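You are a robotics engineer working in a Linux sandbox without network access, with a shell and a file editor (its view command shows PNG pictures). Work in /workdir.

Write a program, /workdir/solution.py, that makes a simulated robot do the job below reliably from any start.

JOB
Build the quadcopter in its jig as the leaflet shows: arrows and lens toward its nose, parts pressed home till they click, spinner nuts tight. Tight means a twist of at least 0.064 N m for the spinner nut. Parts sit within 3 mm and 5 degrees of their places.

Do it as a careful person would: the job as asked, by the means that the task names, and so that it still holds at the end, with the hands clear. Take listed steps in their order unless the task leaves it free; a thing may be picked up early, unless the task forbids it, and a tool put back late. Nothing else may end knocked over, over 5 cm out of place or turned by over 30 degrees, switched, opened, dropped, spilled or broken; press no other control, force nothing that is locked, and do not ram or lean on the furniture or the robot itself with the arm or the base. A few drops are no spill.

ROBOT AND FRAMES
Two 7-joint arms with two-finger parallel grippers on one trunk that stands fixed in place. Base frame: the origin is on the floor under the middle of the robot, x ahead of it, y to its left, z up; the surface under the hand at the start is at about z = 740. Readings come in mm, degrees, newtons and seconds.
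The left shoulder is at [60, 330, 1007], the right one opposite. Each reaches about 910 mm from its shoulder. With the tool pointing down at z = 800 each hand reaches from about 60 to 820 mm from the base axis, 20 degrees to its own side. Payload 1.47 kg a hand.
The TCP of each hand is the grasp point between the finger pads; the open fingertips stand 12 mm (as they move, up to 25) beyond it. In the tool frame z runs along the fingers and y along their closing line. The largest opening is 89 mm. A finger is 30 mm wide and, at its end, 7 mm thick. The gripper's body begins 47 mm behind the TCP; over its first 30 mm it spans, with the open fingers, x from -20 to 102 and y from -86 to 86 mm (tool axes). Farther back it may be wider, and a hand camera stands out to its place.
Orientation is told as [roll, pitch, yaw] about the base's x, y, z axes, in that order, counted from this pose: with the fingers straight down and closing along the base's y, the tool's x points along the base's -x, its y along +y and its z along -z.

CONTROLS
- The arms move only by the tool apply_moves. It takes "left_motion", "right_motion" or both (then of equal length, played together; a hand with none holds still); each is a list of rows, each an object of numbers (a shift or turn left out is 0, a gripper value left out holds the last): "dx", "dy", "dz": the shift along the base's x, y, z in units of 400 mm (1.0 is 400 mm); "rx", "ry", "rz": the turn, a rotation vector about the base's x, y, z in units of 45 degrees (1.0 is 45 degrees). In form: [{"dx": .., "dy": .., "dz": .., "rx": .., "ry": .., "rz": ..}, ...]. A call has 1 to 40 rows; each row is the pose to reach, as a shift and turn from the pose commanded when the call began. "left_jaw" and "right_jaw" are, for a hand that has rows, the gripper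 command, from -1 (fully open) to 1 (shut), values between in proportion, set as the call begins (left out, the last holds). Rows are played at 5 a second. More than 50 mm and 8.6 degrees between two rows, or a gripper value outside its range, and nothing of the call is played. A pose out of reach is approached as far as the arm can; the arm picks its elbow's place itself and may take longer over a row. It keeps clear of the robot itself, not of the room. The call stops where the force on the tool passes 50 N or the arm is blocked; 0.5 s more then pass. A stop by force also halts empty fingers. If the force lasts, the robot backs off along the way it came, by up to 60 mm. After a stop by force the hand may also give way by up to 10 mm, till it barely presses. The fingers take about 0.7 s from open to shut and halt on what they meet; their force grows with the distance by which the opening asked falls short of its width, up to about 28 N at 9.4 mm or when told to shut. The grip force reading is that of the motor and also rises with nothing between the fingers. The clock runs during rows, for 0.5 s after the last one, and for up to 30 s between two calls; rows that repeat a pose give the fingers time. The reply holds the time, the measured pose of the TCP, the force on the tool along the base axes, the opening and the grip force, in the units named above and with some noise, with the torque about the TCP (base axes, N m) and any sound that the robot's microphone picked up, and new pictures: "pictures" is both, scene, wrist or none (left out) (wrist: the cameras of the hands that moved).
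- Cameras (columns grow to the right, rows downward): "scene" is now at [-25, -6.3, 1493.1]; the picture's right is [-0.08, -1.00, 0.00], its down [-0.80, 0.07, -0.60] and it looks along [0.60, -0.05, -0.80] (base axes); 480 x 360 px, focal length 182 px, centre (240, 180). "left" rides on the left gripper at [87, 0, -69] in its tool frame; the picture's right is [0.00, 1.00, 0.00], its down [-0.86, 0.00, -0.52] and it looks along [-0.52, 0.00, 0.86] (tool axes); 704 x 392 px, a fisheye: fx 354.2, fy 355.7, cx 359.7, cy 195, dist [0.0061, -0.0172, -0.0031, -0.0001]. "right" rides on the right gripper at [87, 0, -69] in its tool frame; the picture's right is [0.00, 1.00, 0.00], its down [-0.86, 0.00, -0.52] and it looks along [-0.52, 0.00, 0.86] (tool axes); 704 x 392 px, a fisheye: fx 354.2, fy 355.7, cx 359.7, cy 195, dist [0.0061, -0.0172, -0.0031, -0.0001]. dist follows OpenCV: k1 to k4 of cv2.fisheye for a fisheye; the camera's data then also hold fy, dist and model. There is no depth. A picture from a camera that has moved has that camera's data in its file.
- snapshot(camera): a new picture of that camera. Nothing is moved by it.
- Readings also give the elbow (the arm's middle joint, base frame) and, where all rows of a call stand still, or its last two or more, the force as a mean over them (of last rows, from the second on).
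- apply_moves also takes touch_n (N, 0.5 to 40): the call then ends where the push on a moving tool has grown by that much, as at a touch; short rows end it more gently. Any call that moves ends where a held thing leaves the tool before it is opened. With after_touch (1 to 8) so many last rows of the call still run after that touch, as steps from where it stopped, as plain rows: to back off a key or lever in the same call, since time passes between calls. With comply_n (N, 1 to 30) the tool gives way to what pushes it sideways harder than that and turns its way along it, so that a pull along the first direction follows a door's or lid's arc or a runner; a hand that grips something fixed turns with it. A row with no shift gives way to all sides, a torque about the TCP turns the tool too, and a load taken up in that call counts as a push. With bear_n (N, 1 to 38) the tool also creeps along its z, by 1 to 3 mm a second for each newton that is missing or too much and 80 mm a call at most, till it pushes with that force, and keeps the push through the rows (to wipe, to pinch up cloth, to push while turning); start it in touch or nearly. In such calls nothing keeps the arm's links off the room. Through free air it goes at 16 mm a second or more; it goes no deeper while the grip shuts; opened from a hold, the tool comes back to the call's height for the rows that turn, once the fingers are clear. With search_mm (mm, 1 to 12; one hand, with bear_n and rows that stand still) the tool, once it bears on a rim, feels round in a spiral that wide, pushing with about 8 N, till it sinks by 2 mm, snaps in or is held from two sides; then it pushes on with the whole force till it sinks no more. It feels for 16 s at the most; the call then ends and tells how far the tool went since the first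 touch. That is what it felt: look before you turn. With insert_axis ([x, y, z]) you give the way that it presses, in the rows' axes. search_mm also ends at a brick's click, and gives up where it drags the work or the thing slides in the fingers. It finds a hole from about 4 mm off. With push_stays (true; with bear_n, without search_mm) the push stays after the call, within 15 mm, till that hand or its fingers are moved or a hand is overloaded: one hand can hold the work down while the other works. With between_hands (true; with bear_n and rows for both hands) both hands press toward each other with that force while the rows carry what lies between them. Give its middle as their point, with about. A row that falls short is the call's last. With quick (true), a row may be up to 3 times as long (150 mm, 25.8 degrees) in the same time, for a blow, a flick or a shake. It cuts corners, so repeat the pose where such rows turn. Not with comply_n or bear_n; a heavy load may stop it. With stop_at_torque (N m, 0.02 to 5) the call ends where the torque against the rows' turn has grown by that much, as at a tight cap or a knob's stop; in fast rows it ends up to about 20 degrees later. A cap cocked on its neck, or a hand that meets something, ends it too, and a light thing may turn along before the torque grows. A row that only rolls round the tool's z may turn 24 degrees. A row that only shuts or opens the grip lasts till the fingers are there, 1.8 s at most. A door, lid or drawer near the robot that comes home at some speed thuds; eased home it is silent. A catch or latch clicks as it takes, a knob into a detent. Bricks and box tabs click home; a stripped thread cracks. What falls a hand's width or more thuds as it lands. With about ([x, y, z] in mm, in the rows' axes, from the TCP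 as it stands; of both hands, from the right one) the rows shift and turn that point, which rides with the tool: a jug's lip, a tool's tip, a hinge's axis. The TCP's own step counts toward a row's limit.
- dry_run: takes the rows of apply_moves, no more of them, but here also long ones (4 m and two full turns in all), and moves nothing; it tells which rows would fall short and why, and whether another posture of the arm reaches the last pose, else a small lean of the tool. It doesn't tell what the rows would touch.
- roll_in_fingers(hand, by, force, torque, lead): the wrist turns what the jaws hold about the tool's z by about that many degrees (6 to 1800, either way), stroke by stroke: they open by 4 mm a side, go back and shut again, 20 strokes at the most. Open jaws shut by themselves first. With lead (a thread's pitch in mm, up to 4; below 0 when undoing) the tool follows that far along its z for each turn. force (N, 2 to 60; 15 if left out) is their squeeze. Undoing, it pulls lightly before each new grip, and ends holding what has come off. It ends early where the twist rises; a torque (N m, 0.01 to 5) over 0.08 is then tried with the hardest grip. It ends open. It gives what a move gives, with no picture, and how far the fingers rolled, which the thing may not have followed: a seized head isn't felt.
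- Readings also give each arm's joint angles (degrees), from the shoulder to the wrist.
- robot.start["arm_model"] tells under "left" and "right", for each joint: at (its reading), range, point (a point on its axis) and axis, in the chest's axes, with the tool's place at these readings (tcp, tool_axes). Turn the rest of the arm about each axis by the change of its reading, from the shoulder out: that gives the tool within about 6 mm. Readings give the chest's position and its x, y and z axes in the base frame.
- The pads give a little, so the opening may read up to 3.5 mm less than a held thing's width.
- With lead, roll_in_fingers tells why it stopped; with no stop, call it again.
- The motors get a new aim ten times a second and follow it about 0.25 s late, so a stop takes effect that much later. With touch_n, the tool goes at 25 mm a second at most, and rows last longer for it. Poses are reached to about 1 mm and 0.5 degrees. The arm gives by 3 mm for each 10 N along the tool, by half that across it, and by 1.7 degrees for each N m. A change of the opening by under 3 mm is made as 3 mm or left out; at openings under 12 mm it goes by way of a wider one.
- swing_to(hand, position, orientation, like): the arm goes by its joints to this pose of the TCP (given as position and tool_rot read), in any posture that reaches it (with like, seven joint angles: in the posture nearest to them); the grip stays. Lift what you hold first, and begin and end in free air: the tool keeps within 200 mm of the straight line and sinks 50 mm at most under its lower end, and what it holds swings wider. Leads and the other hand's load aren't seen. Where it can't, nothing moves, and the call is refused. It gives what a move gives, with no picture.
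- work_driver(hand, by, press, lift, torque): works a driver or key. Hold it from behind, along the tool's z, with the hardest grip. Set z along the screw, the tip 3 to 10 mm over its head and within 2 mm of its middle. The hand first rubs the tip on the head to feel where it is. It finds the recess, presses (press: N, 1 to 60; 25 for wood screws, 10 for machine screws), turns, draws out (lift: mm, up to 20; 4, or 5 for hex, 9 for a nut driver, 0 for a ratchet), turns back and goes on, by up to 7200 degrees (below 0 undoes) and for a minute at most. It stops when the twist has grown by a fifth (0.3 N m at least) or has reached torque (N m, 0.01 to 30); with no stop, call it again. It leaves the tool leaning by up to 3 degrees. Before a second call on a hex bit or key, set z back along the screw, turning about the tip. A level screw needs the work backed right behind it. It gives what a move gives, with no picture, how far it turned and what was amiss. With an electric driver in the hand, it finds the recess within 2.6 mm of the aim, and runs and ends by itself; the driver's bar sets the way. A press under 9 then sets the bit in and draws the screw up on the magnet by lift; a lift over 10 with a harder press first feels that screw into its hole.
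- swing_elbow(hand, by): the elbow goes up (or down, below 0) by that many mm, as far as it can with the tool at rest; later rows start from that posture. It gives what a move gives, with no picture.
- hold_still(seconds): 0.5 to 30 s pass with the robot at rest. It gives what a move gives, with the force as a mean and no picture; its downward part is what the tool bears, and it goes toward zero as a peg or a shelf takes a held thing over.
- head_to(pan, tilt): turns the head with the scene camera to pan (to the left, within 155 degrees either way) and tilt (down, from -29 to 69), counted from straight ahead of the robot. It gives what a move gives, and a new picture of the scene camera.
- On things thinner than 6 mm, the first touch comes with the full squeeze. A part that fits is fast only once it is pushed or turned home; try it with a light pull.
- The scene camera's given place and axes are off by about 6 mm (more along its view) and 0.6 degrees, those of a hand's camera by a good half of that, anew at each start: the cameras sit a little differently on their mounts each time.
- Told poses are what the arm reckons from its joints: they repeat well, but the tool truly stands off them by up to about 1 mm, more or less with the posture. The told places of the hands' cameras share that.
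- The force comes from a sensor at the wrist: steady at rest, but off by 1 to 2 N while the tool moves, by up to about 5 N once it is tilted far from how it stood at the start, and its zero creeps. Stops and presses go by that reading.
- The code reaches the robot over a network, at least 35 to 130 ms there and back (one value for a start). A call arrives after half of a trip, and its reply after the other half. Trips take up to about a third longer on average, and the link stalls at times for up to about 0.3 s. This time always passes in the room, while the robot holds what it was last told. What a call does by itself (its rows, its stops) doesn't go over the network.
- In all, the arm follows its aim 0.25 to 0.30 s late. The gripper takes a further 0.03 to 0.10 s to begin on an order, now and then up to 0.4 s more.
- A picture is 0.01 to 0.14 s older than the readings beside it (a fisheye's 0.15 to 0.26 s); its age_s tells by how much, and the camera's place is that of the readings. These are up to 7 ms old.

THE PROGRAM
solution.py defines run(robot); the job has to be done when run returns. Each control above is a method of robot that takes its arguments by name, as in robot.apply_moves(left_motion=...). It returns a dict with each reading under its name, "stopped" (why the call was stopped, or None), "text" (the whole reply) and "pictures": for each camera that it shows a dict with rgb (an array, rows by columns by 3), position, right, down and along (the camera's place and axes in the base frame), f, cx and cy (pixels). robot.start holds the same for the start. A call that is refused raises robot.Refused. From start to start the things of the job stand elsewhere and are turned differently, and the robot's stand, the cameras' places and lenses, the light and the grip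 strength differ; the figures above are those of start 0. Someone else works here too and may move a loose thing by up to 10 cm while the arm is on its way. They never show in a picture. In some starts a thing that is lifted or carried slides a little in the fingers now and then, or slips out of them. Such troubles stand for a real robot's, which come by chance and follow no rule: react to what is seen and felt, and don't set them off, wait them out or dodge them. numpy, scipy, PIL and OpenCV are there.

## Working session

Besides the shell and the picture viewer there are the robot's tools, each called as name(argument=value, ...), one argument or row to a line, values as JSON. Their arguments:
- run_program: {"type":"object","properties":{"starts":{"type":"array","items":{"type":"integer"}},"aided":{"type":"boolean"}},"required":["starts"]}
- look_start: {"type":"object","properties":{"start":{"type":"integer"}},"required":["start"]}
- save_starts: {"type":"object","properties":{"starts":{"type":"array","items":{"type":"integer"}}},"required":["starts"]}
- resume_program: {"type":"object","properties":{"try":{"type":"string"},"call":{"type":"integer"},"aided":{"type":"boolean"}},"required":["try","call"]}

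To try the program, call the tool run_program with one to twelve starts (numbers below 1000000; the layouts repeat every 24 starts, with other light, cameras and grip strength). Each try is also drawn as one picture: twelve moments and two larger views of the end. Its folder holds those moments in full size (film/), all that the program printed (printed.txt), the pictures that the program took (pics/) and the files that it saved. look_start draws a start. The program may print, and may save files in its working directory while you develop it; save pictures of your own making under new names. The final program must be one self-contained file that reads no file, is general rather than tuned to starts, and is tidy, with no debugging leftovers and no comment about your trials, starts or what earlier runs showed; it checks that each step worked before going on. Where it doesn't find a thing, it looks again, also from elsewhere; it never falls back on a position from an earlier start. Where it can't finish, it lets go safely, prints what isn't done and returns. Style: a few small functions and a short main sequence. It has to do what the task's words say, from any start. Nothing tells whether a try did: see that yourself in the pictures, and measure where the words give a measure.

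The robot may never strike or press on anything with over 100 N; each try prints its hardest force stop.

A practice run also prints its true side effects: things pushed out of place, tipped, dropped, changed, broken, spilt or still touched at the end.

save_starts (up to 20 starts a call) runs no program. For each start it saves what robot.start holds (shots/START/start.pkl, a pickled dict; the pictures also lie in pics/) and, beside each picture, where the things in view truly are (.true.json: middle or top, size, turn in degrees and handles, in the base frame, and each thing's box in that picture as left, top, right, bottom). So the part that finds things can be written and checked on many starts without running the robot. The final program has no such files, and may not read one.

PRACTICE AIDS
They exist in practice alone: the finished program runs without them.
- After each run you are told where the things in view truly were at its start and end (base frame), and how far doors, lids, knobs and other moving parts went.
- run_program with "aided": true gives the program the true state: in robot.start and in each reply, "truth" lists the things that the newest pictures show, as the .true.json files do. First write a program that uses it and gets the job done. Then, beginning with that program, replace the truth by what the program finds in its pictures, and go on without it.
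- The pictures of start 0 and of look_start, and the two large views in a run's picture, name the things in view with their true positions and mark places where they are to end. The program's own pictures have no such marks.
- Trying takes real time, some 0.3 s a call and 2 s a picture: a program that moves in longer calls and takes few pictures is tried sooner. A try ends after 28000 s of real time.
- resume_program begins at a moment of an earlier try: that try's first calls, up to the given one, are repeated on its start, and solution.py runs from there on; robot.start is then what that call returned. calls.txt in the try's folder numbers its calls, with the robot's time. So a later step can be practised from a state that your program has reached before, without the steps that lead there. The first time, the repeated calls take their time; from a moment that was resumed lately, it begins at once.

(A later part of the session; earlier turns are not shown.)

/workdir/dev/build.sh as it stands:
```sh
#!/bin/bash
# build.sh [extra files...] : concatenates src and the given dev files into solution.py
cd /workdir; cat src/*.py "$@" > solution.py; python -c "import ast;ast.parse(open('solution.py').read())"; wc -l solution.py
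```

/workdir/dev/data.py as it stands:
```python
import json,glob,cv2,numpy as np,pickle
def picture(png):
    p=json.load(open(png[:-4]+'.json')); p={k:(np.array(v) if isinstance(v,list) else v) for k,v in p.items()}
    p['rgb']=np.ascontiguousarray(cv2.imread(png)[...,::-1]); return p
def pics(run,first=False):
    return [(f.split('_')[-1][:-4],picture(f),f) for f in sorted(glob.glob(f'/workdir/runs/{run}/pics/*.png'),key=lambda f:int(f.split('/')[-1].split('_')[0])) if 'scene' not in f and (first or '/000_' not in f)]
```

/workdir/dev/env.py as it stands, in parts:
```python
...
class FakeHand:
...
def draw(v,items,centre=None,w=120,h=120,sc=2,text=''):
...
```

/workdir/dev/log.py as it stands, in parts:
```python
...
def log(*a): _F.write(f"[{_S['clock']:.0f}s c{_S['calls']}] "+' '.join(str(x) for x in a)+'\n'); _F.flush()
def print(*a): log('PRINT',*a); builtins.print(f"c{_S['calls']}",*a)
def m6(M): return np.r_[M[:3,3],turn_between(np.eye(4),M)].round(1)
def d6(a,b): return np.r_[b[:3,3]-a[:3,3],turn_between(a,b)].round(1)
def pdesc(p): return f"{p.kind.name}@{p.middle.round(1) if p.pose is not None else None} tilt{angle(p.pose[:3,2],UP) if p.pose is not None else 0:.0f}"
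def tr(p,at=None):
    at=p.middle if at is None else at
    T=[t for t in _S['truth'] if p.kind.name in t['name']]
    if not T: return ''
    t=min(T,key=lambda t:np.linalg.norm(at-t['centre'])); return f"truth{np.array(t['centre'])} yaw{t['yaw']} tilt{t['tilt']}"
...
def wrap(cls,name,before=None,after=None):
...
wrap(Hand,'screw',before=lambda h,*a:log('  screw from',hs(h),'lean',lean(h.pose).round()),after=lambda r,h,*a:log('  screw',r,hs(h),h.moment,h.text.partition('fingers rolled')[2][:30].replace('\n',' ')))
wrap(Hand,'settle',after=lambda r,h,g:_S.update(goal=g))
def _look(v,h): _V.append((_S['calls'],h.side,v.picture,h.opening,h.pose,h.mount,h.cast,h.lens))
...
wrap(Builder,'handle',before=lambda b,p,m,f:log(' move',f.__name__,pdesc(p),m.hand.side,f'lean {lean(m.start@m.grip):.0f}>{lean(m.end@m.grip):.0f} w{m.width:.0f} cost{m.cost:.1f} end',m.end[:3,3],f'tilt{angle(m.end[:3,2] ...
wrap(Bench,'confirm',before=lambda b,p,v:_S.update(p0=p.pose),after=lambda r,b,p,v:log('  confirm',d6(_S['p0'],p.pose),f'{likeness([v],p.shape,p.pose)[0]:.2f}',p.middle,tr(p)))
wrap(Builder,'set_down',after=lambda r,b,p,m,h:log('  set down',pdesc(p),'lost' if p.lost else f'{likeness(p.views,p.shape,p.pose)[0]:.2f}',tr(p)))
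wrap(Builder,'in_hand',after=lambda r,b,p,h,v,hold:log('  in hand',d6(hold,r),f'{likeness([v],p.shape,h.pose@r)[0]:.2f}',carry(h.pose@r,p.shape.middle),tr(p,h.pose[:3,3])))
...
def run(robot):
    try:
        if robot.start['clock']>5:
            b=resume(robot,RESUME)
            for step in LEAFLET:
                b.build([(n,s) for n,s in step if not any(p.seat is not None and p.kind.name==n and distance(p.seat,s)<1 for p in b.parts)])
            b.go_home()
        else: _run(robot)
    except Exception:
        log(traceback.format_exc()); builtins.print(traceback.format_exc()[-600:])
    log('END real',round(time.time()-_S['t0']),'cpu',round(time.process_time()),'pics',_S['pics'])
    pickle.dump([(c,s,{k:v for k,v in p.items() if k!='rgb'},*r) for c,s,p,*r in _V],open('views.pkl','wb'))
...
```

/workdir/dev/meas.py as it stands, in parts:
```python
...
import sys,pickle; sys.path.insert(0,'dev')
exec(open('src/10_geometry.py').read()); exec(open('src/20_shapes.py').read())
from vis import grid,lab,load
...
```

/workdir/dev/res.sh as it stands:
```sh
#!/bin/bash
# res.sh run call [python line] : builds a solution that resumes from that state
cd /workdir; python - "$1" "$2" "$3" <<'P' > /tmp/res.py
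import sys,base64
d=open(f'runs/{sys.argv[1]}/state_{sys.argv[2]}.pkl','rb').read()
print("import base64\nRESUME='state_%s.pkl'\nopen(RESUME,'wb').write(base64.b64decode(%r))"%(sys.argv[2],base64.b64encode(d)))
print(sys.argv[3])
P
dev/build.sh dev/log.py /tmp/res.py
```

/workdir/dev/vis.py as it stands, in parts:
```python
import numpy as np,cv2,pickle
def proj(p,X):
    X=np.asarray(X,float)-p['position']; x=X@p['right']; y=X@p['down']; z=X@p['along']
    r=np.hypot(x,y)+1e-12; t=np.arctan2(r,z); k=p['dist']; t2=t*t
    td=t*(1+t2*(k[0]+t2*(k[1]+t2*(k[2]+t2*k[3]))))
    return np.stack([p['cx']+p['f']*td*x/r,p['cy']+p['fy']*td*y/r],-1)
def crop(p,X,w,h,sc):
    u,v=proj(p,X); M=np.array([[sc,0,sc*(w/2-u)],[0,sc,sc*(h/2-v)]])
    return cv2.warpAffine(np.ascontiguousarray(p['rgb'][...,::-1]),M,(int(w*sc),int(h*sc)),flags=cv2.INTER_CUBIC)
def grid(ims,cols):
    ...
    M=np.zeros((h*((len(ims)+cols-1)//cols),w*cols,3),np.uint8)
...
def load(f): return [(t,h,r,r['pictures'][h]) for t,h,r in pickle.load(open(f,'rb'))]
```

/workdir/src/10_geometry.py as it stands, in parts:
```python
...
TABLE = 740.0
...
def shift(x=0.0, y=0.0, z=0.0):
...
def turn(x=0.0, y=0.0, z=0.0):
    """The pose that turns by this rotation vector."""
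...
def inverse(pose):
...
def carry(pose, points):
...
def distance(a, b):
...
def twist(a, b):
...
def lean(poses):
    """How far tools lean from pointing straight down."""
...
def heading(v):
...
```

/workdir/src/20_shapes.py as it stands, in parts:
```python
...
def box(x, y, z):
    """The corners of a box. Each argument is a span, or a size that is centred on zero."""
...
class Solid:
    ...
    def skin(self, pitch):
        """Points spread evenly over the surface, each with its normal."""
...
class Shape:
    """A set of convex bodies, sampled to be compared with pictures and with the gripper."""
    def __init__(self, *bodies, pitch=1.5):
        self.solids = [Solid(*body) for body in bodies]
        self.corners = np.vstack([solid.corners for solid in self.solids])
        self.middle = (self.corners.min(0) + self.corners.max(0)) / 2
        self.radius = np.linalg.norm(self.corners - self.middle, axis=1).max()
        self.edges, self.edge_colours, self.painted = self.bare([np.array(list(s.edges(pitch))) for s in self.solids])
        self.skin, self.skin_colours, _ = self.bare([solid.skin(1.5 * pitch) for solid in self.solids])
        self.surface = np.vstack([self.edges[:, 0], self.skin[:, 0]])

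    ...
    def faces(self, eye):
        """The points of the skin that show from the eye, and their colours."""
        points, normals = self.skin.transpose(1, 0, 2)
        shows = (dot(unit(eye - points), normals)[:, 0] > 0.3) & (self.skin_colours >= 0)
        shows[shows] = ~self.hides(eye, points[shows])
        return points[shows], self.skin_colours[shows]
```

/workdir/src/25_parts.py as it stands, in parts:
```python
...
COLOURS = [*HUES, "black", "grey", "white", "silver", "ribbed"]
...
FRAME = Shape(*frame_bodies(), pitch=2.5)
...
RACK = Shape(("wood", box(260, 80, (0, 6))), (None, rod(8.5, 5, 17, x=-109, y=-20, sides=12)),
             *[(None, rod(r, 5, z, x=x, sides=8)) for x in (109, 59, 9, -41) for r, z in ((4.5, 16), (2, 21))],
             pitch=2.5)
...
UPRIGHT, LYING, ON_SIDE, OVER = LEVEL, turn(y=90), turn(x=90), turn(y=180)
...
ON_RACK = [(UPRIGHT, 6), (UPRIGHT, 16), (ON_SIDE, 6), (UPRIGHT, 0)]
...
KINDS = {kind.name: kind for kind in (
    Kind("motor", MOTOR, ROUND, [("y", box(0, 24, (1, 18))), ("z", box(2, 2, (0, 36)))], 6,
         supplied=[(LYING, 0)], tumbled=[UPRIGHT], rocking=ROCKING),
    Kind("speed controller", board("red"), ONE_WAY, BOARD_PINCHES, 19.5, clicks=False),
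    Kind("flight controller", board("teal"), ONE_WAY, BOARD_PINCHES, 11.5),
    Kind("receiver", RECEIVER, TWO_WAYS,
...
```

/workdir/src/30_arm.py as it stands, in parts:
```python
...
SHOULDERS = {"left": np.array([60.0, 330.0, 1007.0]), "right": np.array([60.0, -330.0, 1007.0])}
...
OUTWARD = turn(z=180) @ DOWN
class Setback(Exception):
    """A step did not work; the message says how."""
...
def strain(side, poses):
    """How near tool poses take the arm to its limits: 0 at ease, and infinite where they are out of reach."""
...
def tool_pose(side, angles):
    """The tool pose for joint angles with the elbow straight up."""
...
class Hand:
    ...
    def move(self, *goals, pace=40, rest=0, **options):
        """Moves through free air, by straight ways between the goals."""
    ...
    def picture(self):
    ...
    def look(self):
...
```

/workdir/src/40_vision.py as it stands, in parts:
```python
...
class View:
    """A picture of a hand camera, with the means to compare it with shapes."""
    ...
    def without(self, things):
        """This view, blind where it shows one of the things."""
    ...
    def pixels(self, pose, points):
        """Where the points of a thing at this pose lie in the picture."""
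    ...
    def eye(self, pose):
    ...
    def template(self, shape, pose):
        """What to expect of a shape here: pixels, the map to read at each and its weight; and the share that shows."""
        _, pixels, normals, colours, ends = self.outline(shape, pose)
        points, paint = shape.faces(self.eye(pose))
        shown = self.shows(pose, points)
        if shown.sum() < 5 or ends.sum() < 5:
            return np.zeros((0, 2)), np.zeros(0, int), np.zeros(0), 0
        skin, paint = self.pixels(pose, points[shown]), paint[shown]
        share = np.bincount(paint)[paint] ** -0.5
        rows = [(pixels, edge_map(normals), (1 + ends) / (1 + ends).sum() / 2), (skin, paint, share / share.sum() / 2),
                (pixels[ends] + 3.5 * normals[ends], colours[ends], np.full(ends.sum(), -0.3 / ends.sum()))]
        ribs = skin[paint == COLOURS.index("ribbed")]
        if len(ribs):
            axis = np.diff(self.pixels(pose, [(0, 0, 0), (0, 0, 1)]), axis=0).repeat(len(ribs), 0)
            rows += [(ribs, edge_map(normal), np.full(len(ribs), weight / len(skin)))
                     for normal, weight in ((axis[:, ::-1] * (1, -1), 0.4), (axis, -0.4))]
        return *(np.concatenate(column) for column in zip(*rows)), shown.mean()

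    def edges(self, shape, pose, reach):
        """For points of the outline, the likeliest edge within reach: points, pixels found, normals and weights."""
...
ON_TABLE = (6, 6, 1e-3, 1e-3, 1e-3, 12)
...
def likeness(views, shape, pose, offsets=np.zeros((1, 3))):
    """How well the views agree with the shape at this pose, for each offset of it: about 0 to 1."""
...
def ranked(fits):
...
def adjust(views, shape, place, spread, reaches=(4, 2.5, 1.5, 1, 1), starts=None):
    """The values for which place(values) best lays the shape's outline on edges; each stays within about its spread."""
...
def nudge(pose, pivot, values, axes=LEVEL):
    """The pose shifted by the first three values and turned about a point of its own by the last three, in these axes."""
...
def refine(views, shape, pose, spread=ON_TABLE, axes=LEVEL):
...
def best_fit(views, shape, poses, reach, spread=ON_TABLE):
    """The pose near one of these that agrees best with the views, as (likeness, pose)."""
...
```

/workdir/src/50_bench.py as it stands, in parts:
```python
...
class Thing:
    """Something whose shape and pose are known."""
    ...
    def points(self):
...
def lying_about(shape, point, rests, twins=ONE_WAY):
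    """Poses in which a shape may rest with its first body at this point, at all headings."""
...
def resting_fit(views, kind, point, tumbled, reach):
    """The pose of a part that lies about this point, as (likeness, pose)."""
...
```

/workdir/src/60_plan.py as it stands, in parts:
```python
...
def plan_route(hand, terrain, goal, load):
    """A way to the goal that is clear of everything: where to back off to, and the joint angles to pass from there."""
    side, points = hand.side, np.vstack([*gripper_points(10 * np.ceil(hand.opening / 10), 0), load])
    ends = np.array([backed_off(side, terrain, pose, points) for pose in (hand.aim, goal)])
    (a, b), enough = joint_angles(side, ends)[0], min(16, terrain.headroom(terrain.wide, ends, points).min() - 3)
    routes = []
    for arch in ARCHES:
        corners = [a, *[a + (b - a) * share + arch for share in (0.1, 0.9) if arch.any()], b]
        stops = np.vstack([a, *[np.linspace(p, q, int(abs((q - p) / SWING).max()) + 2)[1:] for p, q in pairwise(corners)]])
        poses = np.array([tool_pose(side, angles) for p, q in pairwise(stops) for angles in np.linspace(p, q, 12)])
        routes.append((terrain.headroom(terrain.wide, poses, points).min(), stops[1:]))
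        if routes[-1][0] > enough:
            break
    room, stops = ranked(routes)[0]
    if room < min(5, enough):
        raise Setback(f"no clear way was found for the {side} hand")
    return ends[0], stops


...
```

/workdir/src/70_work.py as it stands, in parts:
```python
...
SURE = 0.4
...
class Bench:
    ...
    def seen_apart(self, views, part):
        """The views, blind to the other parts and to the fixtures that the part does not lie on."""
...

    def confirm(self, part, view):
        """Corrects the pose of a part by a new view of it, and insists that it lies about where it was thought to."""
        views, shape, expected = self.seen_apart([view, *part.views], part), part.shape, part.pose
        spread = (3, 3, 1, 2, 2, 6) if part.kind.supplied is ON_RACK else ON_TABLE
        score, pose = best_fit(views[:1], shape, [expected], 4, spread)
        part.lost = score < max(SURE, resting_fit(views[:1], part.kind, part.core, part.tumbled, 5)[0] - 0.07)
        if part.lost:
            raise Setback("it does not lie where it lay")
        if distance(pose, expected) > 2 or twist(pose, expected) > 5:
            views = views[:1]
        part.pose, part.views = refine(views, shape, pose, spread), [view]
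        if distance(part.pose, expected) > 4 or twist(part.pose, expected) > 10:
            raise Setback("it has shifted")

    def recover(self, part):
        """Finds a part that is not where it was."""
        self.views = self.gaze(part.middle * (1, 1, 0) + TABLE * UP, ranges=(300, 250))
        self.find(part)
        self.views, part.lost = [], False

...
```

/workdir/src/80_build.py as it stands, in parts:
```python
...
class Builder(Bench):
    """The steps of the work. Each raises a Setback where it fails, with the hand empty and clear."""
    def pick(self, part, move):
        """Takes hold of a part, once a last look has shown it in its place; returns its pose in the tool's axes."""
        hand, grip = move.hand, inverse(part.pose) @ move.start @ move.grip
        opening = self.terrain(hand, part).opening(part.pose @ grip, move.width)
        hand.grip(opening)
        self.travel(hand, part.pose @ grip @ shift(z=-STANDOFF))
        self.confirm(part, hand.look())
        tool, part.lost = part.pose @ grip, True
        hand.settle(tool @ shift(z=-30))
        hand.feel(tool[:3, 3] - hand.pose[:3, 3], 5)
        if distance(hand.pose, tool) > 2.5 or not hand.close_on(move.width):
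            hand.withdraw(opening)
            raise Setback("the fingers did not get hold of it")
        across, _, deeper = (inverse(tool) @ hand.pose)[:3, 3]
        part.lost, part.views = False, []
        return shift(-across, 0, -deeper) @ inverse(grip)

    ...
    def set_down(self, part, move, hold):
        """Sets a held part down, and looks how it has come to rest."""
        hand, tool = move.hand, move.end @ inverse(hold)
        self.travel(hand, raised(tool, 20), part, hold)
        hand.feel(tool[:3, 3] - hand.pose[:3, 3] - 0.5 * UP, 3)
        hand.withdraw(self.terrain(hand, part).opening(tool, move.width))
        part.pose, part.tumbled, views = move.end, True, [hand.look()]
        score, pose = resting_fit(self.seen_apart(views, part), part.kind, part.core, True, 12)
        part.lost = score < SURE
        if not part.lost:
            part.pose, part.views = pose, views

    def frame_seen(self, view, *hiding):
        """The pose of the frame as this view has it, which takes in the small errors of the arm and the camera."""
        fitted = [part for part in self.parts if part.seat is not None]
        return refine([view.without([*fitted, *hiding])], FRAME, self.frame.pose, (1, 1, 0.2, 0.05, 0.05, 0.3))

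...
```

```bash
cd /workdir && head -42 runs/019_start1/log.txt | cut -c1-250 | sed 's/  */ /g' | sed -n 2,34p
```

```text
[179s c60] move set_down motor@[ 766.3 -157.5 751.9] tilt90 right lean 14>66 w24 cost3.5 end [ 409.5 -237. 742.8] tilt14 tip [-3.8 0. 13.9]
[179s c60] apply_moves 3 [ 484. -320. 866.] [ 4. -6. -3. 145. -1. 31. 1.] 0 [ 84. -331. 1304.]
[181s c61] swing_to 0 [ 614. -283. 880.] [ 6. 17. -2. 113. 6. 43. 17.] [ 4. 16. 0. 113. 5. 43. 17.] [ 194. -318. 1273.]
[183s c62] swing_to 0 [ 711. -231. 862.] [ 8. 39. -2. 81. 11. 55. 34.] [ 6. 39. 0. 81. 10. 55. 35.] [ 283. -302. 1203.]
[184s c63] swing_to 0 [ 763. -172. 821.] [ 9. 61. -1. 49. 16. 68. 52.] [ 9. 61. 0. 50. 15. 67. 52.] [ 338. -287. 1103.]
[186s c64] apply_moves 2 [ 763. -173. 821.] [ 9. 61. -1. 50. 16. 67. 52.] 0 [ 338. -287. 1104.]
[187s c65] confirm [ 0.4 0.9 -0. -0. -0. -1.2] 0.69 [ 766.4 -156.9 751.9] 
[187s c65] apply_moves 4 [ 763. -167. 802.] [10. 62. -1. 50. 16. 65. 52.] 0 [ 340. -284. 1098.]
[188s c66] apply_moves 2 [ 763. -167. 802.] [10. 62. -1. 50. 16. 65. 52.] 0 [ 340. -284. 1098.]
[190s c67] apply_moves 2 [ 764. -167. 802.] [10. 62. -1. 50. 16. 65. 52.] 0 [ 340. -284. 1096.]
[190s c68] apply_moves 2 [ 764. -167. 802.] [10. 62. -1. 50. 16. 65. 52.] 0 [ 340. -284. 1096.]
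[192s c69] apply_moves 16 [ 763. -159. 773.] [10. 65. -1. 50. 16. 62. 52.] 0 [ 344. -280. 1082.]
[195s c70] feel False [ 763.4 -159.2 772.8] F[-0.4 0. -0.1] w33.9
[195s c70] apply_moves 5 [ 763. -159. 772.] [10. 65. -1. 50. 16. 62. 52.] 0 [ 344. -280. 1082.]
[197s c71] close True 24.0 [ 763.4 -159.2 772.2] F[-0.5 -0.1 -0.1] w24.1
[197s c71] apply_moves 2 [ 763. -160. 798.] [10. 63. -1. 49. 16. 65. 53.] 0 [ 341. -281. 1093.]
[198s c72] swing_to 0 [ 759. -192. 894.] [ 4. 52. 3. 55. 16. 69. 33.] [ 6. 52. 0. 55. 18. 70. 32.] [ 321. -307. 1147.]
[200s c73] swing_to 0 [ 612. -290. 834.] [-10. 47. 1. 75. 31. 89. -54.] [ -9. 47. 0. 75. 31. 90. -54.] [ 307. -372. 1168.]
[202s c74] swing_to 0 [ 484. -324. 872.] [ -26. 42. 2. 95. 44. 109. -139.] [ -24. 43. 0. 95. 44. 110. -140.] [ 273. -432. 1188.]
[205s c75] swing_to 0 [ 438. -318. 833.] [ -28. 51. -0. 100. 48. 115. -161.] [ -28. 51. -0. 100. 47. 115. -161.] [ 291. -452. 1149.]
[206s c76] apply_moves 3 [ 427. -274. 788.] [ -23. 47. 0. 110. 49. 100. -164.] 0 [ 291. -427. 1168.]
[207s c77] STOP right stopped in row 3 (right hand): the force on the tool passed its limit at 51 N (the readings are from after the stop); the commanded pose is [ 426.6 -273.7 787.9] [0.4 1.2 3.2] 24.1
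[207s c77] apply_moves 2 [ 427. -275. 812.] [ -23. 44. 0. 111. 49. 102. -163.] 0 [ 281. -425. 1182.]
[208s c78] apply_moves 1 [ 426. -275. 836.] [ -24. 40. 0. 113. 49. 103. -161.] 0 [ 270. -421. 1198.]
[209s c79] REFUSED swing_to it found no way there; nothing moved [ 629. -180. 925.] [ -11. 60. 0. 83. 93. 117. -129.]
[209s c79] apply_moves 6 [ 629. -182. 924.] [ -21. 62. 15. 82. 83. 109. -129.] 0 [ 328. -420. 1101.]
[211s c80] REFUSED swing_to it found no way there; nothing moved [ 693. -150. 1020.] [ 2. 81. 0. 53. 136. 132. -98.]
[211s c80] apply_moves 5 [ 692. -149. 1020.] [ -14. 85. 34. 52. 99. 117. -105.] 0 [ 354. -372. 989.]
[213s c81] REFUSED swing_to it found no way there; nothing moved [ 624. -189. 1028.] [ 14. 101. 0. 23. 179. 146. -66.]
[213s c81] apply_moves 5 [ 669. -169. 1041.] [-12. 91. 40. 45. 101. 126. -99.] 0 [ 353. -355. 963.]
[216s c82] STOP right stopped in row 4 (right hand): the arm was blocked (forearm on something outside); the commanded pose is now the measured one [ 669.2 -168.7 1040.6] [-1.6 1. 2. ] 24.1
[216s c82] apply_moves 40 [ 670. -173. 1041.] [-12. 91. 40. 44. 101. 126. -99.] 0 [ 353. -355. 961.]
[218s c83] STOP right stopped in row 3 (right hand): the arm was blocked (forearm on something outside); the commanded pose is now the measured one [ 669.8 -173. 1041.3] [-1.1 0.9 2.2] 24.1
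```

```bash
cd /workdir && python - <<'E'
exec(open('/workdir/dev/env.py').read())
for q in ([-28,51,0,100,48,115,-161],[-23,47,0,110,49,100,-164]):
    P=tool_pose('right',np.array(q,float)); print(P[:3,3],'x',P[:3,0],'z',P[:3,2],lean(P), 'wrist',carry(P,[0,0,-247]))
d=pickle.load(open('runs/018_start1/state_58.pkl','rb')); c=d['clutter']; print(d['bounds'].min(0),d['bounds'].max(0)); c=c[(c[:,1]<-250)&(c[:,0]<700)]; print(len(c),c[:10])
E
ls runs/019_start1/film
```

```text
[ 438.58 -316.    836.61] x [-0.01 -0.08  1.  ] z [-0.33  0.94  0.08] 94.33702777164167 wrist [ 520.84 -548.15  817.93]
[ 423.69 -274.28  788.3 ] x [-0.05  0.08  1.  ] z [-0.32  0.94 -0.09] 84.6865531667772 wrist [ 502.6  -507.22  811.18]
[ 311.31 -599.92  744.2 ] [914.67 540.08 782.18]
3 [[ 594. -648.  750.]
 [ 606. -648.  750.]
 [ 612. -648.  750.]]
00_0s.png
01_13s.png
02_26s.png
03_37s.png
04_62s.png
05_74s.png
06_97s.png
07_110s.png
08_125s.png
09_178s.png
10_200s.png
11_221s.png
```

```bash
cd /workdir && python - <<'E'
p='src/80_build.py'; s=open(p).read()
s=s.replace("hand, grip = move.hand, inverse(part.pose) @ move.start @ move.grip\n","hand, grip, part.pose = move.hand, move.grip, move.start\n")
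open(p,'w').write(s)
p='src/60_plan.py'; s=open(p).read()
s=s.replace("    if room < min(5, enough):","    if room < min(5, enough) or np.isinf(strain(side, ends[1])):")
open(p,'w').write(s)
E
dev/res.sh 018_start1 58 "ATTEMPTS=5"
```

```text
1612 solution.py
```

resume_program(
  try="018_start1",
  call=58,
  aided=true,
)

```text
start 1: the program ran to its end; ended at 721 s after 332 calls; force stops 0; side effects: none; picture: runs/020_start1/film.png
truly, at the start (base frame, mm): green propeller middle [579.0, -243.0, 753.0], turned -102.0 degrees; pink propeller middle [686.0, -240.0, 750.0], turned -105.0 degrees; green propeller middle [632.0, -215.0, 750.0], turned -91.0 degrees; pink propeller middle [710.0, -235.0, 760.0], turned -85.0 degrees; speed controller middle [691.0, 248.0, 744.0], turned -160.0 degrees; brushless motor middle [452.0, -98.0, 752.0], turned 166.0 degrees; spinner nut middle [479.0, -322.0, 748.0], turned -116.0 degrees; brushless motor middle [768.0, -407.0, 752.0], turned -64.0 degrees; spinner nut middle [487.0, -185.0, 748.0], turned -100.0 degrees; brushless motor middle [766.0, -157.0, 752.0], turned -141.0 degrees; spinner nut middle [787.0, -335.0, 748.0], turned -20.0 degrees; brushless motor middle [705.0, -390.0, 752.0], turned 1.0 degrees; spinner nut middle [751.0, -283.0, 748.0], turned -80.0 degrees; flight controller middle [412.0, 143.0, 744.0], turned 38.0 degrees; nose camera middle [740.0, 131.0, 750.0], turned -131.0 degrees; radio receiver middle [593.0, 260.0, 749.0], turned -70.0 degrees
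truly, at the end (base frame, mm): green propeller middle [579.0, -243.0, 753.0], turned -102.0 degrees; pink propeller middle [686.0, -240.0, 750.0], turned -105.0 degrees; green propeller middle [632.0, -215.0, 750.0], turned -91.0 degrees; pink propeller middle [710.0, -235.0, 760.0], turned -85.0 degrees; brushless motor middle [599.0, -104.0, 786.0], turned -22.0 degrees; spinner nut middle [479.0, -322.0, 748.0], turned -116.0 degrees; brushless motor middle [599.0, 44.0, 786.0], turned -34.0 degrees; spinner nut middle [490.0, -185.0, 748.0], turned -2.0 degrees; brushless motor middle [731.0, -104.0, 786.0], turned -141.0 degrees; spinner nut middle [787.0, -335.0, 748.0], turned -20.0 degrees; spinner nut middle [751.0, -283.0, 748.0], turned -80.0 degrees; flight controller middle [665.0, -30.0, 783.0], turned -89.0 degrees; nose camera middle [740.0, 131.0, 750.0], turned -131.0 degrees; radio receiver middle [410.0, -100.0, 751.0], turned 1.0 degrees; top deck middle [616.0, 140.0, 755.0], turned -90.0 degrees; drone battery middle [457.0, 9.0, 751.0], turned 20.0 degrees
c185 Trying the motor again: the left arm falls short of its aim.
c346 Trying the receiver again: it does not lie where it lay.
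c392 Trying the receiver again: it does not lie where it lay.
on.py", line 1587, in run
    b.build([(n,s) for n,s in step if not any(p.seat is not None and p.kind.name==n and distance(p.seat,s)<1 for p in b.parts)])
    ~~~~~~~^^^^^^^^^^^^^^^^^^^^^^^^^^^^^^^^^^^^^^^^^^^^^^^^^^^^^^^^^^^^^^^^^^^^^^^^^^^^^^^^^^^^^^^^^^^^^^^^^^^^^^^^^^^^^^^^^^^^^
  File "solution.py", line 1497, in build
    self.persist(part, lambda: self.install(part, seat))
    ~~~~~~~~~~~~^^^^^^^^^^^^^^^^^^^^^^^^^^^^^^^^^^^^^^^^
  File "solution.py", line 1468, in persist
    raise Setback(f"the {part.kind.name} could not be fitted")
<run_path>.Setback: the receiver could not be fitted
```

```bash
cd /workdir && cat > dev/lg <<'E'
#!/bin/bash
# lg run from_call to_call
awk -v a=$2 -v b=$3 '{c=$2; gsub(/[^0-9]/,"",c)} /^\[/ && c+0>=a && c+0<=b' /workdir/runs/$1/log.txt | sed 's/^\[[0-9]*s //; s/  */ /g; s/\[ /[/g; s/\. / /g; s/\.\]/]/g; s/-0\([] ]\)/0\1/g' | cut -c1-${4:-200}
E
chmod +x dev/lg; dev/lg 020_start1 60 200 | grep -v "INSTALL\|feel False" | head -60; tail -1 runs/020_start1/log.txt
```

```text
c60] move set_down motor@[766.3 -157.5 751.9] tilt90 right lean 14>66 w24 cost3.5 end [409.5 -237 742.8] tilt14 tip [-3.8 0 13.9]
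c65] confirm [0.3 0.7 0 0 0 -1.2] 0.64 [766.3 -157.1 751.9] truth[766 -157 752] yaw-141.0 tilt90
c71] close True 24.0 [764.3 -159.6 772.7] F[-0.3 -0.1 -0.1] w24.1
c78] withdraw; from aim [-356.1 -54.1 -35.8]
c81] set down motor@[409.6 -236.8 758 ] tilt0 0.78 truth[409 -238 758] yaw100.0 tilt0
c81] move fit motor@[409.6 -236.8 758 ] tilt0 right lean 5>5 w24 cost1.2 end [730.7 -103.9 768.1] tilt0 tip [0.2 0 7.5]
c88] confirm [0.2 -1 0 0 0 -5.2] 0.79 [409.7 -237.8 758 ] truth[409 -238 758] yaw100.0 tilt0
c91] close True 24.0 [411.9 -237.2 773.2] F[-0.4 -0.3 -0.1] w24.1
c97] in hand [-1.3 0.4 0 0 -0.1 0 ] 0.60 [732.4 -104.5 803.8] truth[732 -104 804] yaw-141.0 tilt0
c97] frame [0.4 -0.2 -0.4 0 0 0.1]
c100] heard : snap
c101] press (22,) {} True [728.8 -102.1 799.6] F[2 0.6 1.2] w24.1
c101] withdraw; from aim [0.2 -0.4 -10.2]
c104] frame [0.2 -0.1 -0.1 0 0 0.1]
c104] offset 0.1 0.67 [730.7 -103.9 786.1] truth[731 -104 786] yaw-141.0 tilt0
c104] move set_down motor@[451.4 -98.9 751.9] tilt90 right lean 30>60 w24 cost3.9 end [410 -100 740] tilt0 tip [-2.5 0 13.8]
c110] confirm [0.3 0.6 0 0 0 1.3] 0.77 [452.1 -98.4 751.9] truth[452 -98 752] yaw166.0 tilt90
c113] close True 24.0 [449.5 -105.7 771.4] F[-0.8 0.6 0.4] w23.5
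c120] feel True [419.7 -116.5 765.4] F[-0.4 0.1 1.2] w23.5
c120] withdraw; from aim [-26.8 4.6 -31.8]
c123] set down motor@[410.8 -100.2 758 ] tilt0 0.80 truth[410 -99 758] yaw-51.0 tilt0
c123] move fit motor@[410.8 -100.2 758 ] tilt0 left lean 0>0 w24 cost0.5 end [598.7 -103.9 768.2] tilt0 tip [0 0 7.5]
c130] confirm [-0.2 0 0 0 0 -1.6] 0.68 [410.6 -100.2 758 ] truth[410 -99 758] yaw-51.0 tilt0
c133] close True 24.0 [410.7 -100.6 773 ] F[0.1 -0.5 0.9] w23.5
c138] in hand [-2.5 0.8 0 -0.1 -0.8 0 ] 0.62 [596.6 -104.5 804.4] truth[598 -104 805] yaw-22.0 tilt1
c138] frame [-1.1 -0.3 0.1 0 0 0 ]
c144] heard : snap
c145] press (22,) {} True [599.4 -103.2 799.9] F[-0.2 -0.2 2.8] w23.5
c145] withdraw; from aim [-0.5 0.2 -10.4]
c148] frame [-1 0.2 0 0 0 0 ]
c148] offset 0.0 0.52 [598.7 -103.9 786.2] truth[599 -103 786] yaw-22.0 tilt0
c148] move set_down motor@[705.1 -390.5 751.9] tilt90 right lean 20>70 w24 cost4.1 end [390 -80 740] tilt0 tip [-5.6 0 19.2]
c157] confirm [0.7 -0.5 0 0 0 0.5] 0.77 [705.7 -391 751.9] truth[705 -390 752] yaw1.0 tilt90
c163] close True 24.0 [705.8 -381.3 769.6] F[-1.2 -0.3 0.4] w23.5
c169] feel True [403.5 -91.5 772.3] F[0 -0.5 1.8] w23.5
c169] withdraw; from aim [-301.7 279.4 -25.8]
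c172] set down motor@[389.1 -78.8 758 ] tilt0 0.79 truth[388 -78 758] yaw-31.0 tilt0
c172] move fit motor@[389.1 -78.8 758 ] tilt0 left lean 5>5 w24 cost1.5 end [730.7 44.1 768.2] tilt0 tip [-0.2 0 7.5]
c181] confirm [-0.5 0.2 0 0 0 -4.4] 0.72 [388.6 -78.6 758 ] truth[388 -78 758] yaw-31.0 tilt0
c185] PRINT Trying the motor again: the left arm falls short of its aim.
c191] search True motor@[388.5 -78.3 758 ] tilt0 0.76 truth[388 -78 758] yaw-31.0 tilt0
c191] move fit motor@[388.5 -78.3 758 ] tilt0 left lean 5>5 w24 cost2.0 end [730.7 44.1 768.2] tilt0 tip [0.2 0 7.5]
c197] confirm [-0.7 0 0 0 0 -3.5] 0.78 [387.9 -78.3 758 ] truth[388 -78 758] yaw-31.0 tilt0
[720s c392] END real 343 cpu 20 pics 41
```

```bash
cd /workdir && dev/lg 020_start1 200 400 170 | grep -v "INSTALL\|feel False\|withdraw\|close True\|heard : snap\|confirm" | head -64
```

```text
c210] in hand [-0.5 0 0 0 0 0 ] 0.49 [731.3 44.1 804.4] truth[731 44 805] yaw-64.0 tilt0
c210] frame [-0.2 0.3 -0.1 0 0 -0.2]
c217] press (22,) {} True [728.2 43.6 799.5] F[2.9 -1.1 1.5] w23.5
c220] frame [-0.8 0 0 0 0 -0.1]
c220] offset -0.4 0.63 [730.7 44.1 786.2] truth[731 44 786] yaw-63.0 tilt0
c220] move set_down motor@[768.9 -407.4 751.9] tilt90 right lean 10>68 w24 cost3.1 end [393.7 -83.1 744.4] tilt22 tip [-4 0 14.5]
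c241] feel True [404.9 -92.4 766.3] F[-0.1 -0.8 1.1] w24.1
c244] set down motor@[395.9 -83.9 758 ] tilt0 0.79 truth[395 -83 758] yaw-20.0 tilt0
c244] move fit motor@[395.9 -83.9 758 ] tilt0 left lean 0>0 w24 cost0.5 end [598.7 44.1 768.2] tilt0 tip [0 0 7.5]
c260] in hand [-2.3 0.8 0 -0.1 -1 0 ] 0.62 [596.5 43.7 804.3] truth[598 44 804] yaw-35.0 tilt0
c260] frame [-1 -0.7 0.1 0 0 0.1]
c265] feel True [600.3 44.1 804.8] F[-0.3 -0.2 0.1] w24.1
c266] STOP left stopped in row 8 (left hand): it sank and bears again, or is held from two sides; the commanded pose is now the measured one [598.2 44.6 800.7] [-0.3 -0.3
c266] search: stopped in row 8 (left hand): it sank and bears again, or is held from two sides; the commanded pose is now the measured one ['the left tool went since the 
c267] press (12,) {'search_mm': 4} True [598.2 44.6 800.7] F[0.2 -0.4 0.8] w23.5
c270] frame [-0.9 -0.3 0 0 0 0.1]
c270] offset 0.1 0.52 [598.7 44.1 786.2] truth[599 44 786] yaw-34.0 tilt0
c270] move fit speed controller@[690.4 247.7 744.2] tilt0 left lean 5>5 w40 cost1.3 end [664.7 -29.9 771.2] tilt0 tip [-0.2 0 2 ]
c286] in hand [-0.9 0.9 -0.1 0 0 0.1] 0.67 [663.5 -30.8 807.2] truth[665 -30 807] yaw-90.0 tilt0
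c286] frame [-1.2 -0.7 0.1 0 0 -0.1]
c293] press (10,) {} False [661.7 -29.3 797.3] F[0.7 -0.4 -0.1] w40.0
c296] frame [-1.5 -0.4 0.1 0 0 0 ]
c296] offset -0.3 0.42 [664.7 -29.9 775.2] truth[664 -30 775] yaw-90.0 tilt0
c296] move fit flight controller@[411.3 142.4 744.2] tilt0 left lean 5>5 w40 cost2.0 end [664.7 -29.9 779.2] tilt0 tip [-0.2 0 2 ]
c314] in hand [1.2 -0.2 4.3 -0.2 -0.9 0.4] 0.64 [663.7 -30.2 802.1] truth[664 -30 802] yaw-90.0 tilt2
c314] frame [-0.4 0.1 0.1 0 0 0 ]
c316] feel True [664.9 -29.7 810.5] F[-0.2 -0.4 1.2] w40.0
c318] press (22,) {} True [664.2 -29 809.2] F[-0.4 -0.6 2.9] w40.0
c321] frame [-0.5 -0.3 0.1 0 0 0 ]
c321] offset 1.4 0.64 [664.7 -29.9 783.2] truth[665 -30 783] yaw-89.0 tilt0
c321] move set_down receiver@[592.3 260 749 ] tilt0 left lean 5>5 w18 cost0.8 end [370 -20 740] tilt0 tip [-0.6 0 2 ]
c337] feel True [372.8 -19.7 766.5] F[-0.3 -0.5 0.8] w17.9
c340] set down receiver@[370.1 -20.4 748.7] tilt90 0.79 truth[371 -20 749] yaw-90.0 tilt0
c340] move set_down receiver@[370.1 -20.4 748.7] tilt90 right lean 30>60 w22 cost3.8 end [410 -100 740] tilt0 tip [0 -1 15.3]
c346] PRINT Trying the receiver again: it does not lie where it lay.
c351] search True receiver@[371.3 -19.9 749 ] tilt180 0.77 truth[371 -20 749] yaw-90.0 tilt0
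c351] move set_down receiver@[371.3 -19.9 749 ] tilt180 right lean 30>60 w18 cost3.6 end [416.8 -105.7 750.8] tilt90 tip [-5.3 0 9.8]
c365] feel True [425.5 -113.1 768.9] F[-0.5 -1.4 2 ] w17.9
c368] set down receiver@[410.5 -100.6 750.8] tilt90 0.75 truth[410 -100 751] yaw49.0 tilt90
c368] move set_down receiver@[410.5 -100.6 750.8] tilt90 right lean 10>10 w18 cost0.8 end [418.9 -100 750.8] tilt90 tip [6.9 0 10.2]
c383] feel True [413.5 -100.1 768.7] F[-1.1 -1.4 1.6] w17.9
c386] set down receiver@[410.1 -99.8 750.8] tilt90 0.82 truth[410 -100 751] yaw1.0 tilt90
c386] move set_down receiver@[410.1 -99.8 750.8] tilt90 left lean 30>60 w18 cost3.5 end [390 -80 740] tilt0 tip [0.8 0 14.3]
c392] PRINT Trying the receiver again: it does not lie where it lay.
c392] Traceback (most recent call last):
c392] END real 343 cpu 20 pics 41
```

```bash
cd /workdir && cat >> dev/env.py <<'E'
def runviews(run):
    """call -> function giving the View"""
    F={tuple(np.round(json.load(open(f))['position'],1)):f[:-5]+'.png' for f in sorted(glob.glob(f'/workdir/runs/{run}/pics/*.json')) if 'true' not in f}
    K=np.array(list(F)); names=list(F.values()); out={}
    for c,s,meta,op,pose,mount,cast,lens in pickle.load(open(f'/workdir/runs/{run}/views.pkl','rb')):
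        def make(s=s,meta=meta,op=op,pose=pose,mount=mount,cast=cast,lens=lens):
            h=FakeHand(s,mount); h.cast,h.lens,h.pose,h.opening=cast,lens,pose,op
            return View(h,dict(meta,rgb=picture(names[np.linalg.norm(K-meta['position'],axis=1).argmin()])['rgb']),op)
        out[c]=make
    return out
def state(run,call):
    c=max(k for k in [int(f.split('_')[-1][:-4]) for f in glob.glob(f'/workdir/runs/{run}/state_*')] if k<=call)
    d=pickle.load(open(f'/workdir/runs/{run}/state_{c}.pkl','rb')); b=Builder.__new__(Builder); b.hands=[]
    for side,(mount,cast,lens,load) in zip(SHOULDERS,d['hands']):
        h=FakeHand(side,mount); h.cast,h.lens=cast,lens; h.aim=h.pose=h.home=shift(*SHOULDERS[side])@shift(290)@OUTWARD; b.hands.append(h)
    b.frame,b.rack,b.clutter,b.bounds,b.parts,b.views=Thing(FRAME,d['frame']),Thing(RACK,d['rack']),d['clutter'],d['bounds'],[],[]
    for name,pose,seat,tumbled,lost in d['parts']:
        p=Thing(KINDS[name].shape,pose,KINDS[name]); p.seat,p.tumbled,p.lost=seat,tumbled,lost; b.parts.append(p)
    return b
E
cat > /tmp/a.py <<'E'
exec(open('/workdir/dev/env.py').read())
V=runviews('020_start1'); print([c for c in V if c>320]); ims=[]; k=KINDS['receiver']
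for c,at in ((340,(371,-20,749)),(346,(371,-20,749)),(368,(410,-100,751)),(386,(410,-100,751))):
    v=V[c](); at=np.array(at,float); R=[]
    for t in (UPRIGHT,OVER,LYING,ON_SIDE):
        s,p=best_fit([v],k.shape,lying_about(k.shape,at,[(t,0)],k.twins),6); R.append((s,p))
    ims.append(draw(v,[(k.shape,ranked(R)[0][1])],at,w=100,h=100,sc=3,text=' '.join(f'{s:.2f}' for s,_ in R)))
cv2.imwrite('v/a.png',grid(ims,4))
E
rm -f v/a.png; python /tmp/a.py
```

```text
[321, 325, 340, 346, 349, 351, 354, 368, 373, 386, 392]
```

View /workdir/v/a.png

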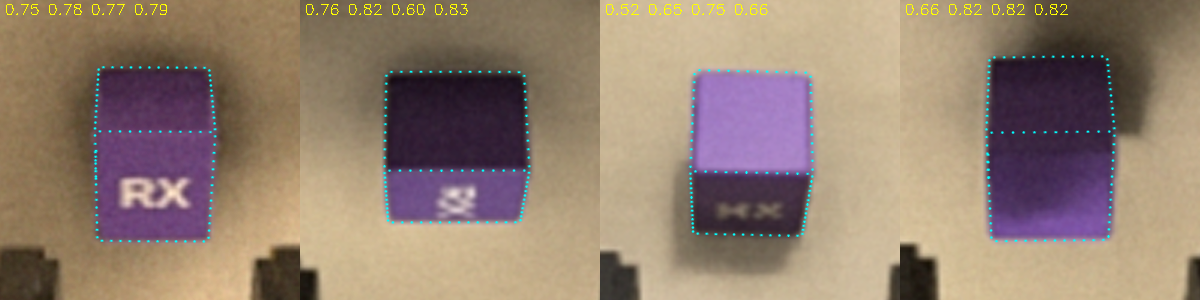

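```bash
cd /workdir && python - <<'E'
p='src/20_shapes.py'; s=open(p).read()
s=s.replace("self.skin, self.skin_colours, _ = self.bare","self.skin, self.skin_colours, self.marks = self.bare")
s=s.replace('''that show from the eye, and their colours."""''','''that show from the eye, their colours, and whether they belong to a mark."""''')
s=s.replace("return points[shows], self.skin_colours[shows]","return points[shows], self.skin_colours[shows], self.marks[shows]")
open(p,'w').write(s)
p='src/40_vision.py'; s=open(p).read()
s=s.replace("points, paint = shape.faces(self.eye(pose))","points, paint, marks = shape.faces(self.eye(pose))")
s=s.replace("skin, paint = self.pixels(pose, points[shown]), paint[shown]","skin, paint, marks = self.pixels(pose, points[shown]), paint[shown], marks[shown]")
s=s.replace('''        ribs = skin[''','''        ground = paint == COLOURS.index(shape.solids[0].colour)
        for mark in (marks & (paint == colour) for colour in set(paint[marks]) if ground.any()):
            rows += [(skin[some], paint[ground][:1].repeat(some.sum()), np.full(some.sum(), weight / some.sum()))
                     for some, weight in ((ground, 0.2), (mark, -0.2))]
        ribs = skin[''')
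open(p,'w').write(s)
E
python /tmp/a.py >/dev/null; cat > /tmp/b.py <<'E'
exec(open('/workdir/dev/env.py').read())
V=runviews('020_start1'); k=KINDS['receiver']
for c,at in ((325,(592,260,749)),(340,(371,-20,749)),(346,(371,-20,749)),(368,(410,-100,751)),(386,(410,-100,751))):
    v=V[c](); print(c,np.array([best_fit([v],k.shape,lying_about(k.shape,np.array(at,float),[(t,0)],k.twins),6)[0] for t in (UPRIGHT,OVER,LYING,ON_SIDE)]))
for c in (97,104,138,148,210,220,260,270,286,296,314,321):
    v=V[c](); b=state('020_start1',c+12); fitted=[p for p in b.parts if p.seat is not None]
    w=v.without(fitted+[Thing(Shape((None,box(44,44,(-5,30)))),v.hand.pose)])
    f=b.frame.pose; piv=v.eye(f)
    val=adjust([w],FRAME,lambda x:nudge(f,piv,x,v.hand.pose),(2,2,2,.5,.5,.5))
    print(c,v.hand.side,-val,'n',w.edges(FRAME,f,2)[3].sum().round())
E
python /tmp/b.py
```

```text
325 [0.89 0.79 0.79 0.8 ]
340 [0.87 0.78 0.77 0.79]
346 [0.84 0.82 0.6  0.83]
368 [0.46 0.65 0.77 0.66]
386 [0.66 0.82 0.82 0.82]
97 right [-0.05 -0.29 -1.55 -0.2   0.15  0.23] n 102.0
104 right [-0.34 -0.37 -0.92 -0.21  0.16  0.2 ] n 123.0
138 left [ 1.17 -0.68 -0.15 -0.18 -0.03 -0.04] n 183.0
148 left [ 0.95  0.27 -0.02  0.03  0.08 -0.05] n 195.0
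210 left [ 0.55 -0.19 -0.43  0.   -0.13 -0.28] n 131.0
220 left [-0.42 -0.12  0.21  0.06 -0.1  -0.11] n 138.0
260 left [ 1.06 -0.63  0.07  0.01  0.03  0.07] n 141.0
270 left [ 0.96  0.04 -0.28  0.14  0.05  0.07] n 159.0
286 left [ 1.19 -0.22  0.35  0.25 -0.01 -0.04] n 127.0
296 left [ 1.   -0.3   0.68  0.06  0.15 -0.03] n 141.0
314 left [-0.42 -0.38  0.27 -0.11  0.01  0.01] n 186.0
321 left [-0.22  0.35  0.59  0.01 -0.13  0.01] n 162.0
```

```bash
cd /workdir && cat > /tmp/a.py <<'E'
exec(open('/workdir/dev/env.py').read())
V=runviews('020_start1'); ims=[]; k=KINDS['motor']
for c,at in ((130,(410.6,-100.2,740)),(260,(596.5,43.7,786.3)),(210,(731.3,44.1,786.4)),(97,(732.4,-104.5,785.8))):
    v=V[c](); p=shift(*at)
    ims.append(draw(v,[(k.shape,p)],np.array(at)+(0,0,15),w=150,h=150,sc=2.6,text=str(c)))
cv2.imwrite('v/a.png',grid(ims,4))
E
rm -f v/a.png; python /tmp/a.py
```

```text
(no output)
```

View /workdir/v/a.png

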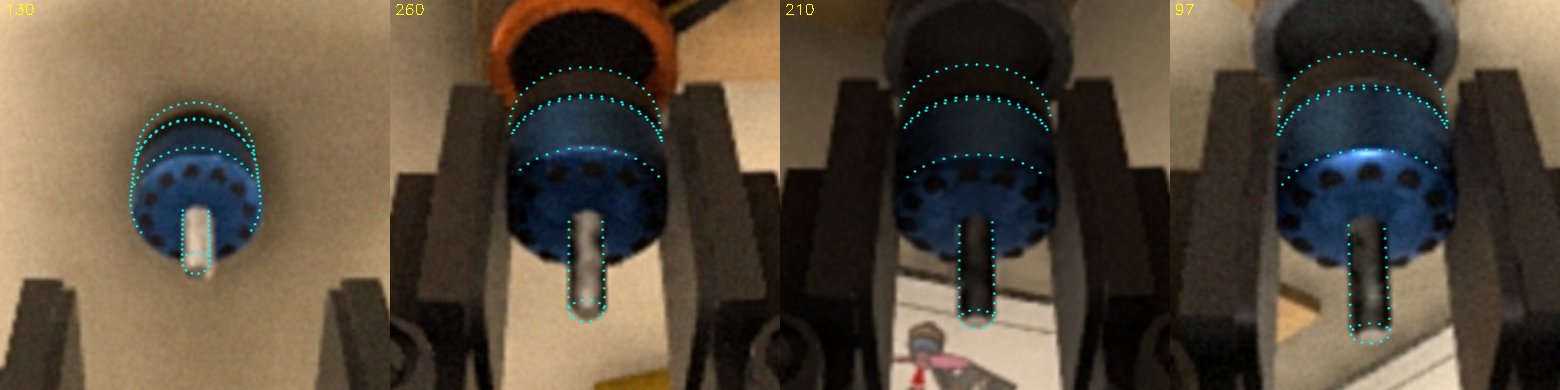

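```bash
cd /workdir && python - <<'E'
p='src/70_work.py'; s=open(p).read()
a=s.index('    def confirm('); b=s.index('    def recover(')
s=s[:a]+'''    def sight(self, part, view, reach):
        """Corrects the pose of a part by a new view of it. The way it is thought to lie gets the benefit of the doubt."""
        views, shape, expected = self.seen_apart([view, *part.views], part), part.shape, part.pose
        spread = (3, 3, 1, 2, 2, 6) if part.kind.supplied is ON_RACK else ON_TABLE
        score, pose = best_fit(views[:1], shape, [expected], reach, spread)
        rival = resting_fit(views[:1], part.kind, part.core, part.tumbled, reach)
        score, pose = rival if rival[0] > score + 0.07 else (score, pose)
        part.lost = score < SURE
        if part.lost:
            raise Setback("it does not lie where it was expected")
        unmoved = distance(pose, expected) < 2 and twist(pose, expected) < 6
        part.pose, part.views = refine(views, shape, pose, spread) if unmoved else pose, [view]

'''+s[b:]
open(p,'w').write(s)
p='src/80_build.py'; s=open(p).read()
s=s.replace('''        self.confirm(part, hand.look())
''','''        self.sight(part, hand.look(), 6)
        if distance(part.pose, move.start) > 4 or twist(part.pose, move.start) > 10:
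            raise Setback("it has shifted")
''')
a=s.index("        part.pose, part.tumbled, views = move.end"); b=s.index('    def frame_seen(')
s=s[:a]+'''        part.pose, part.tumbled = move.end, True
        if 0.7 < move.end[2, 2] < 0.99:
            part.pose = shift(*move.end[:2, 3], TABLE) @ turn(z=heading(move.end[:3, 0]))
        self.sight(part, hand.look(), 12)

'''+s[b:]
open(p,'w').write(s)
p='dev/log.py'; s=open(p).read()
s=s.replace("wrap(Bench,'confirm',before=lambda b,p,v:_S.update(p0=p.pose),after=lambda r,b,p,v:log('  confirm',d6(_S['p0'],p.pose),f'{likeness([v],p.shape,p.pose)[0]:.2f}',p.middle,tr(p)))","wrap(Bench,'sight',before=lambda b,p,v,r:_S.update(p0=p.pose),after=lambda r,b,p,v,_:log('  sight',d6(_S['p0'],p.pose),f'{likeness([v],p.shape,p.pose)[0]:.2f}',pdesc(p),tr(p)))")
s=s.replace("wrap(Builder,'set_down',after=","(Builder,'set_down',")
s=s.replace("wrap(Hand,'settle',after=lambda r,h,g:_S.update(goal=g))","wrap(Hand,'settle',before=lambda h,g:_S.update(goal=g,h=h))")
s=s.replace("def print(*a): log('PRINT',*a);","def print(*a): log('PRINT',*a,(d6(_S['goal'],_S['h'].pose),_S['h'].reply[_S['h'].side+'_joint angles']) if 'short' in a[0] else '');")
s=s.replace("builtins.print(traceback.format_exc()[-600:])","builtins.print(traceback.format_exc()[-120:])")
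open(p,'w').write(s)
E
ls runs/020_start1/ | grep state | tr '\n' ' '; dev/res.sh 020_start1 319 "ATTEMPTS=6"
```

```text
state_102.pkl state_121.pkl state_146.pkl state_170.pkl state_189.pkl state_218.pkl state_242.pkl state_268.pkl state_294.pkl state_319.pkl state_338.pkl state_349.pkl state_366.pkl state_384.pkl state_58.pkl state_79.pkl 1616 solution.py
```

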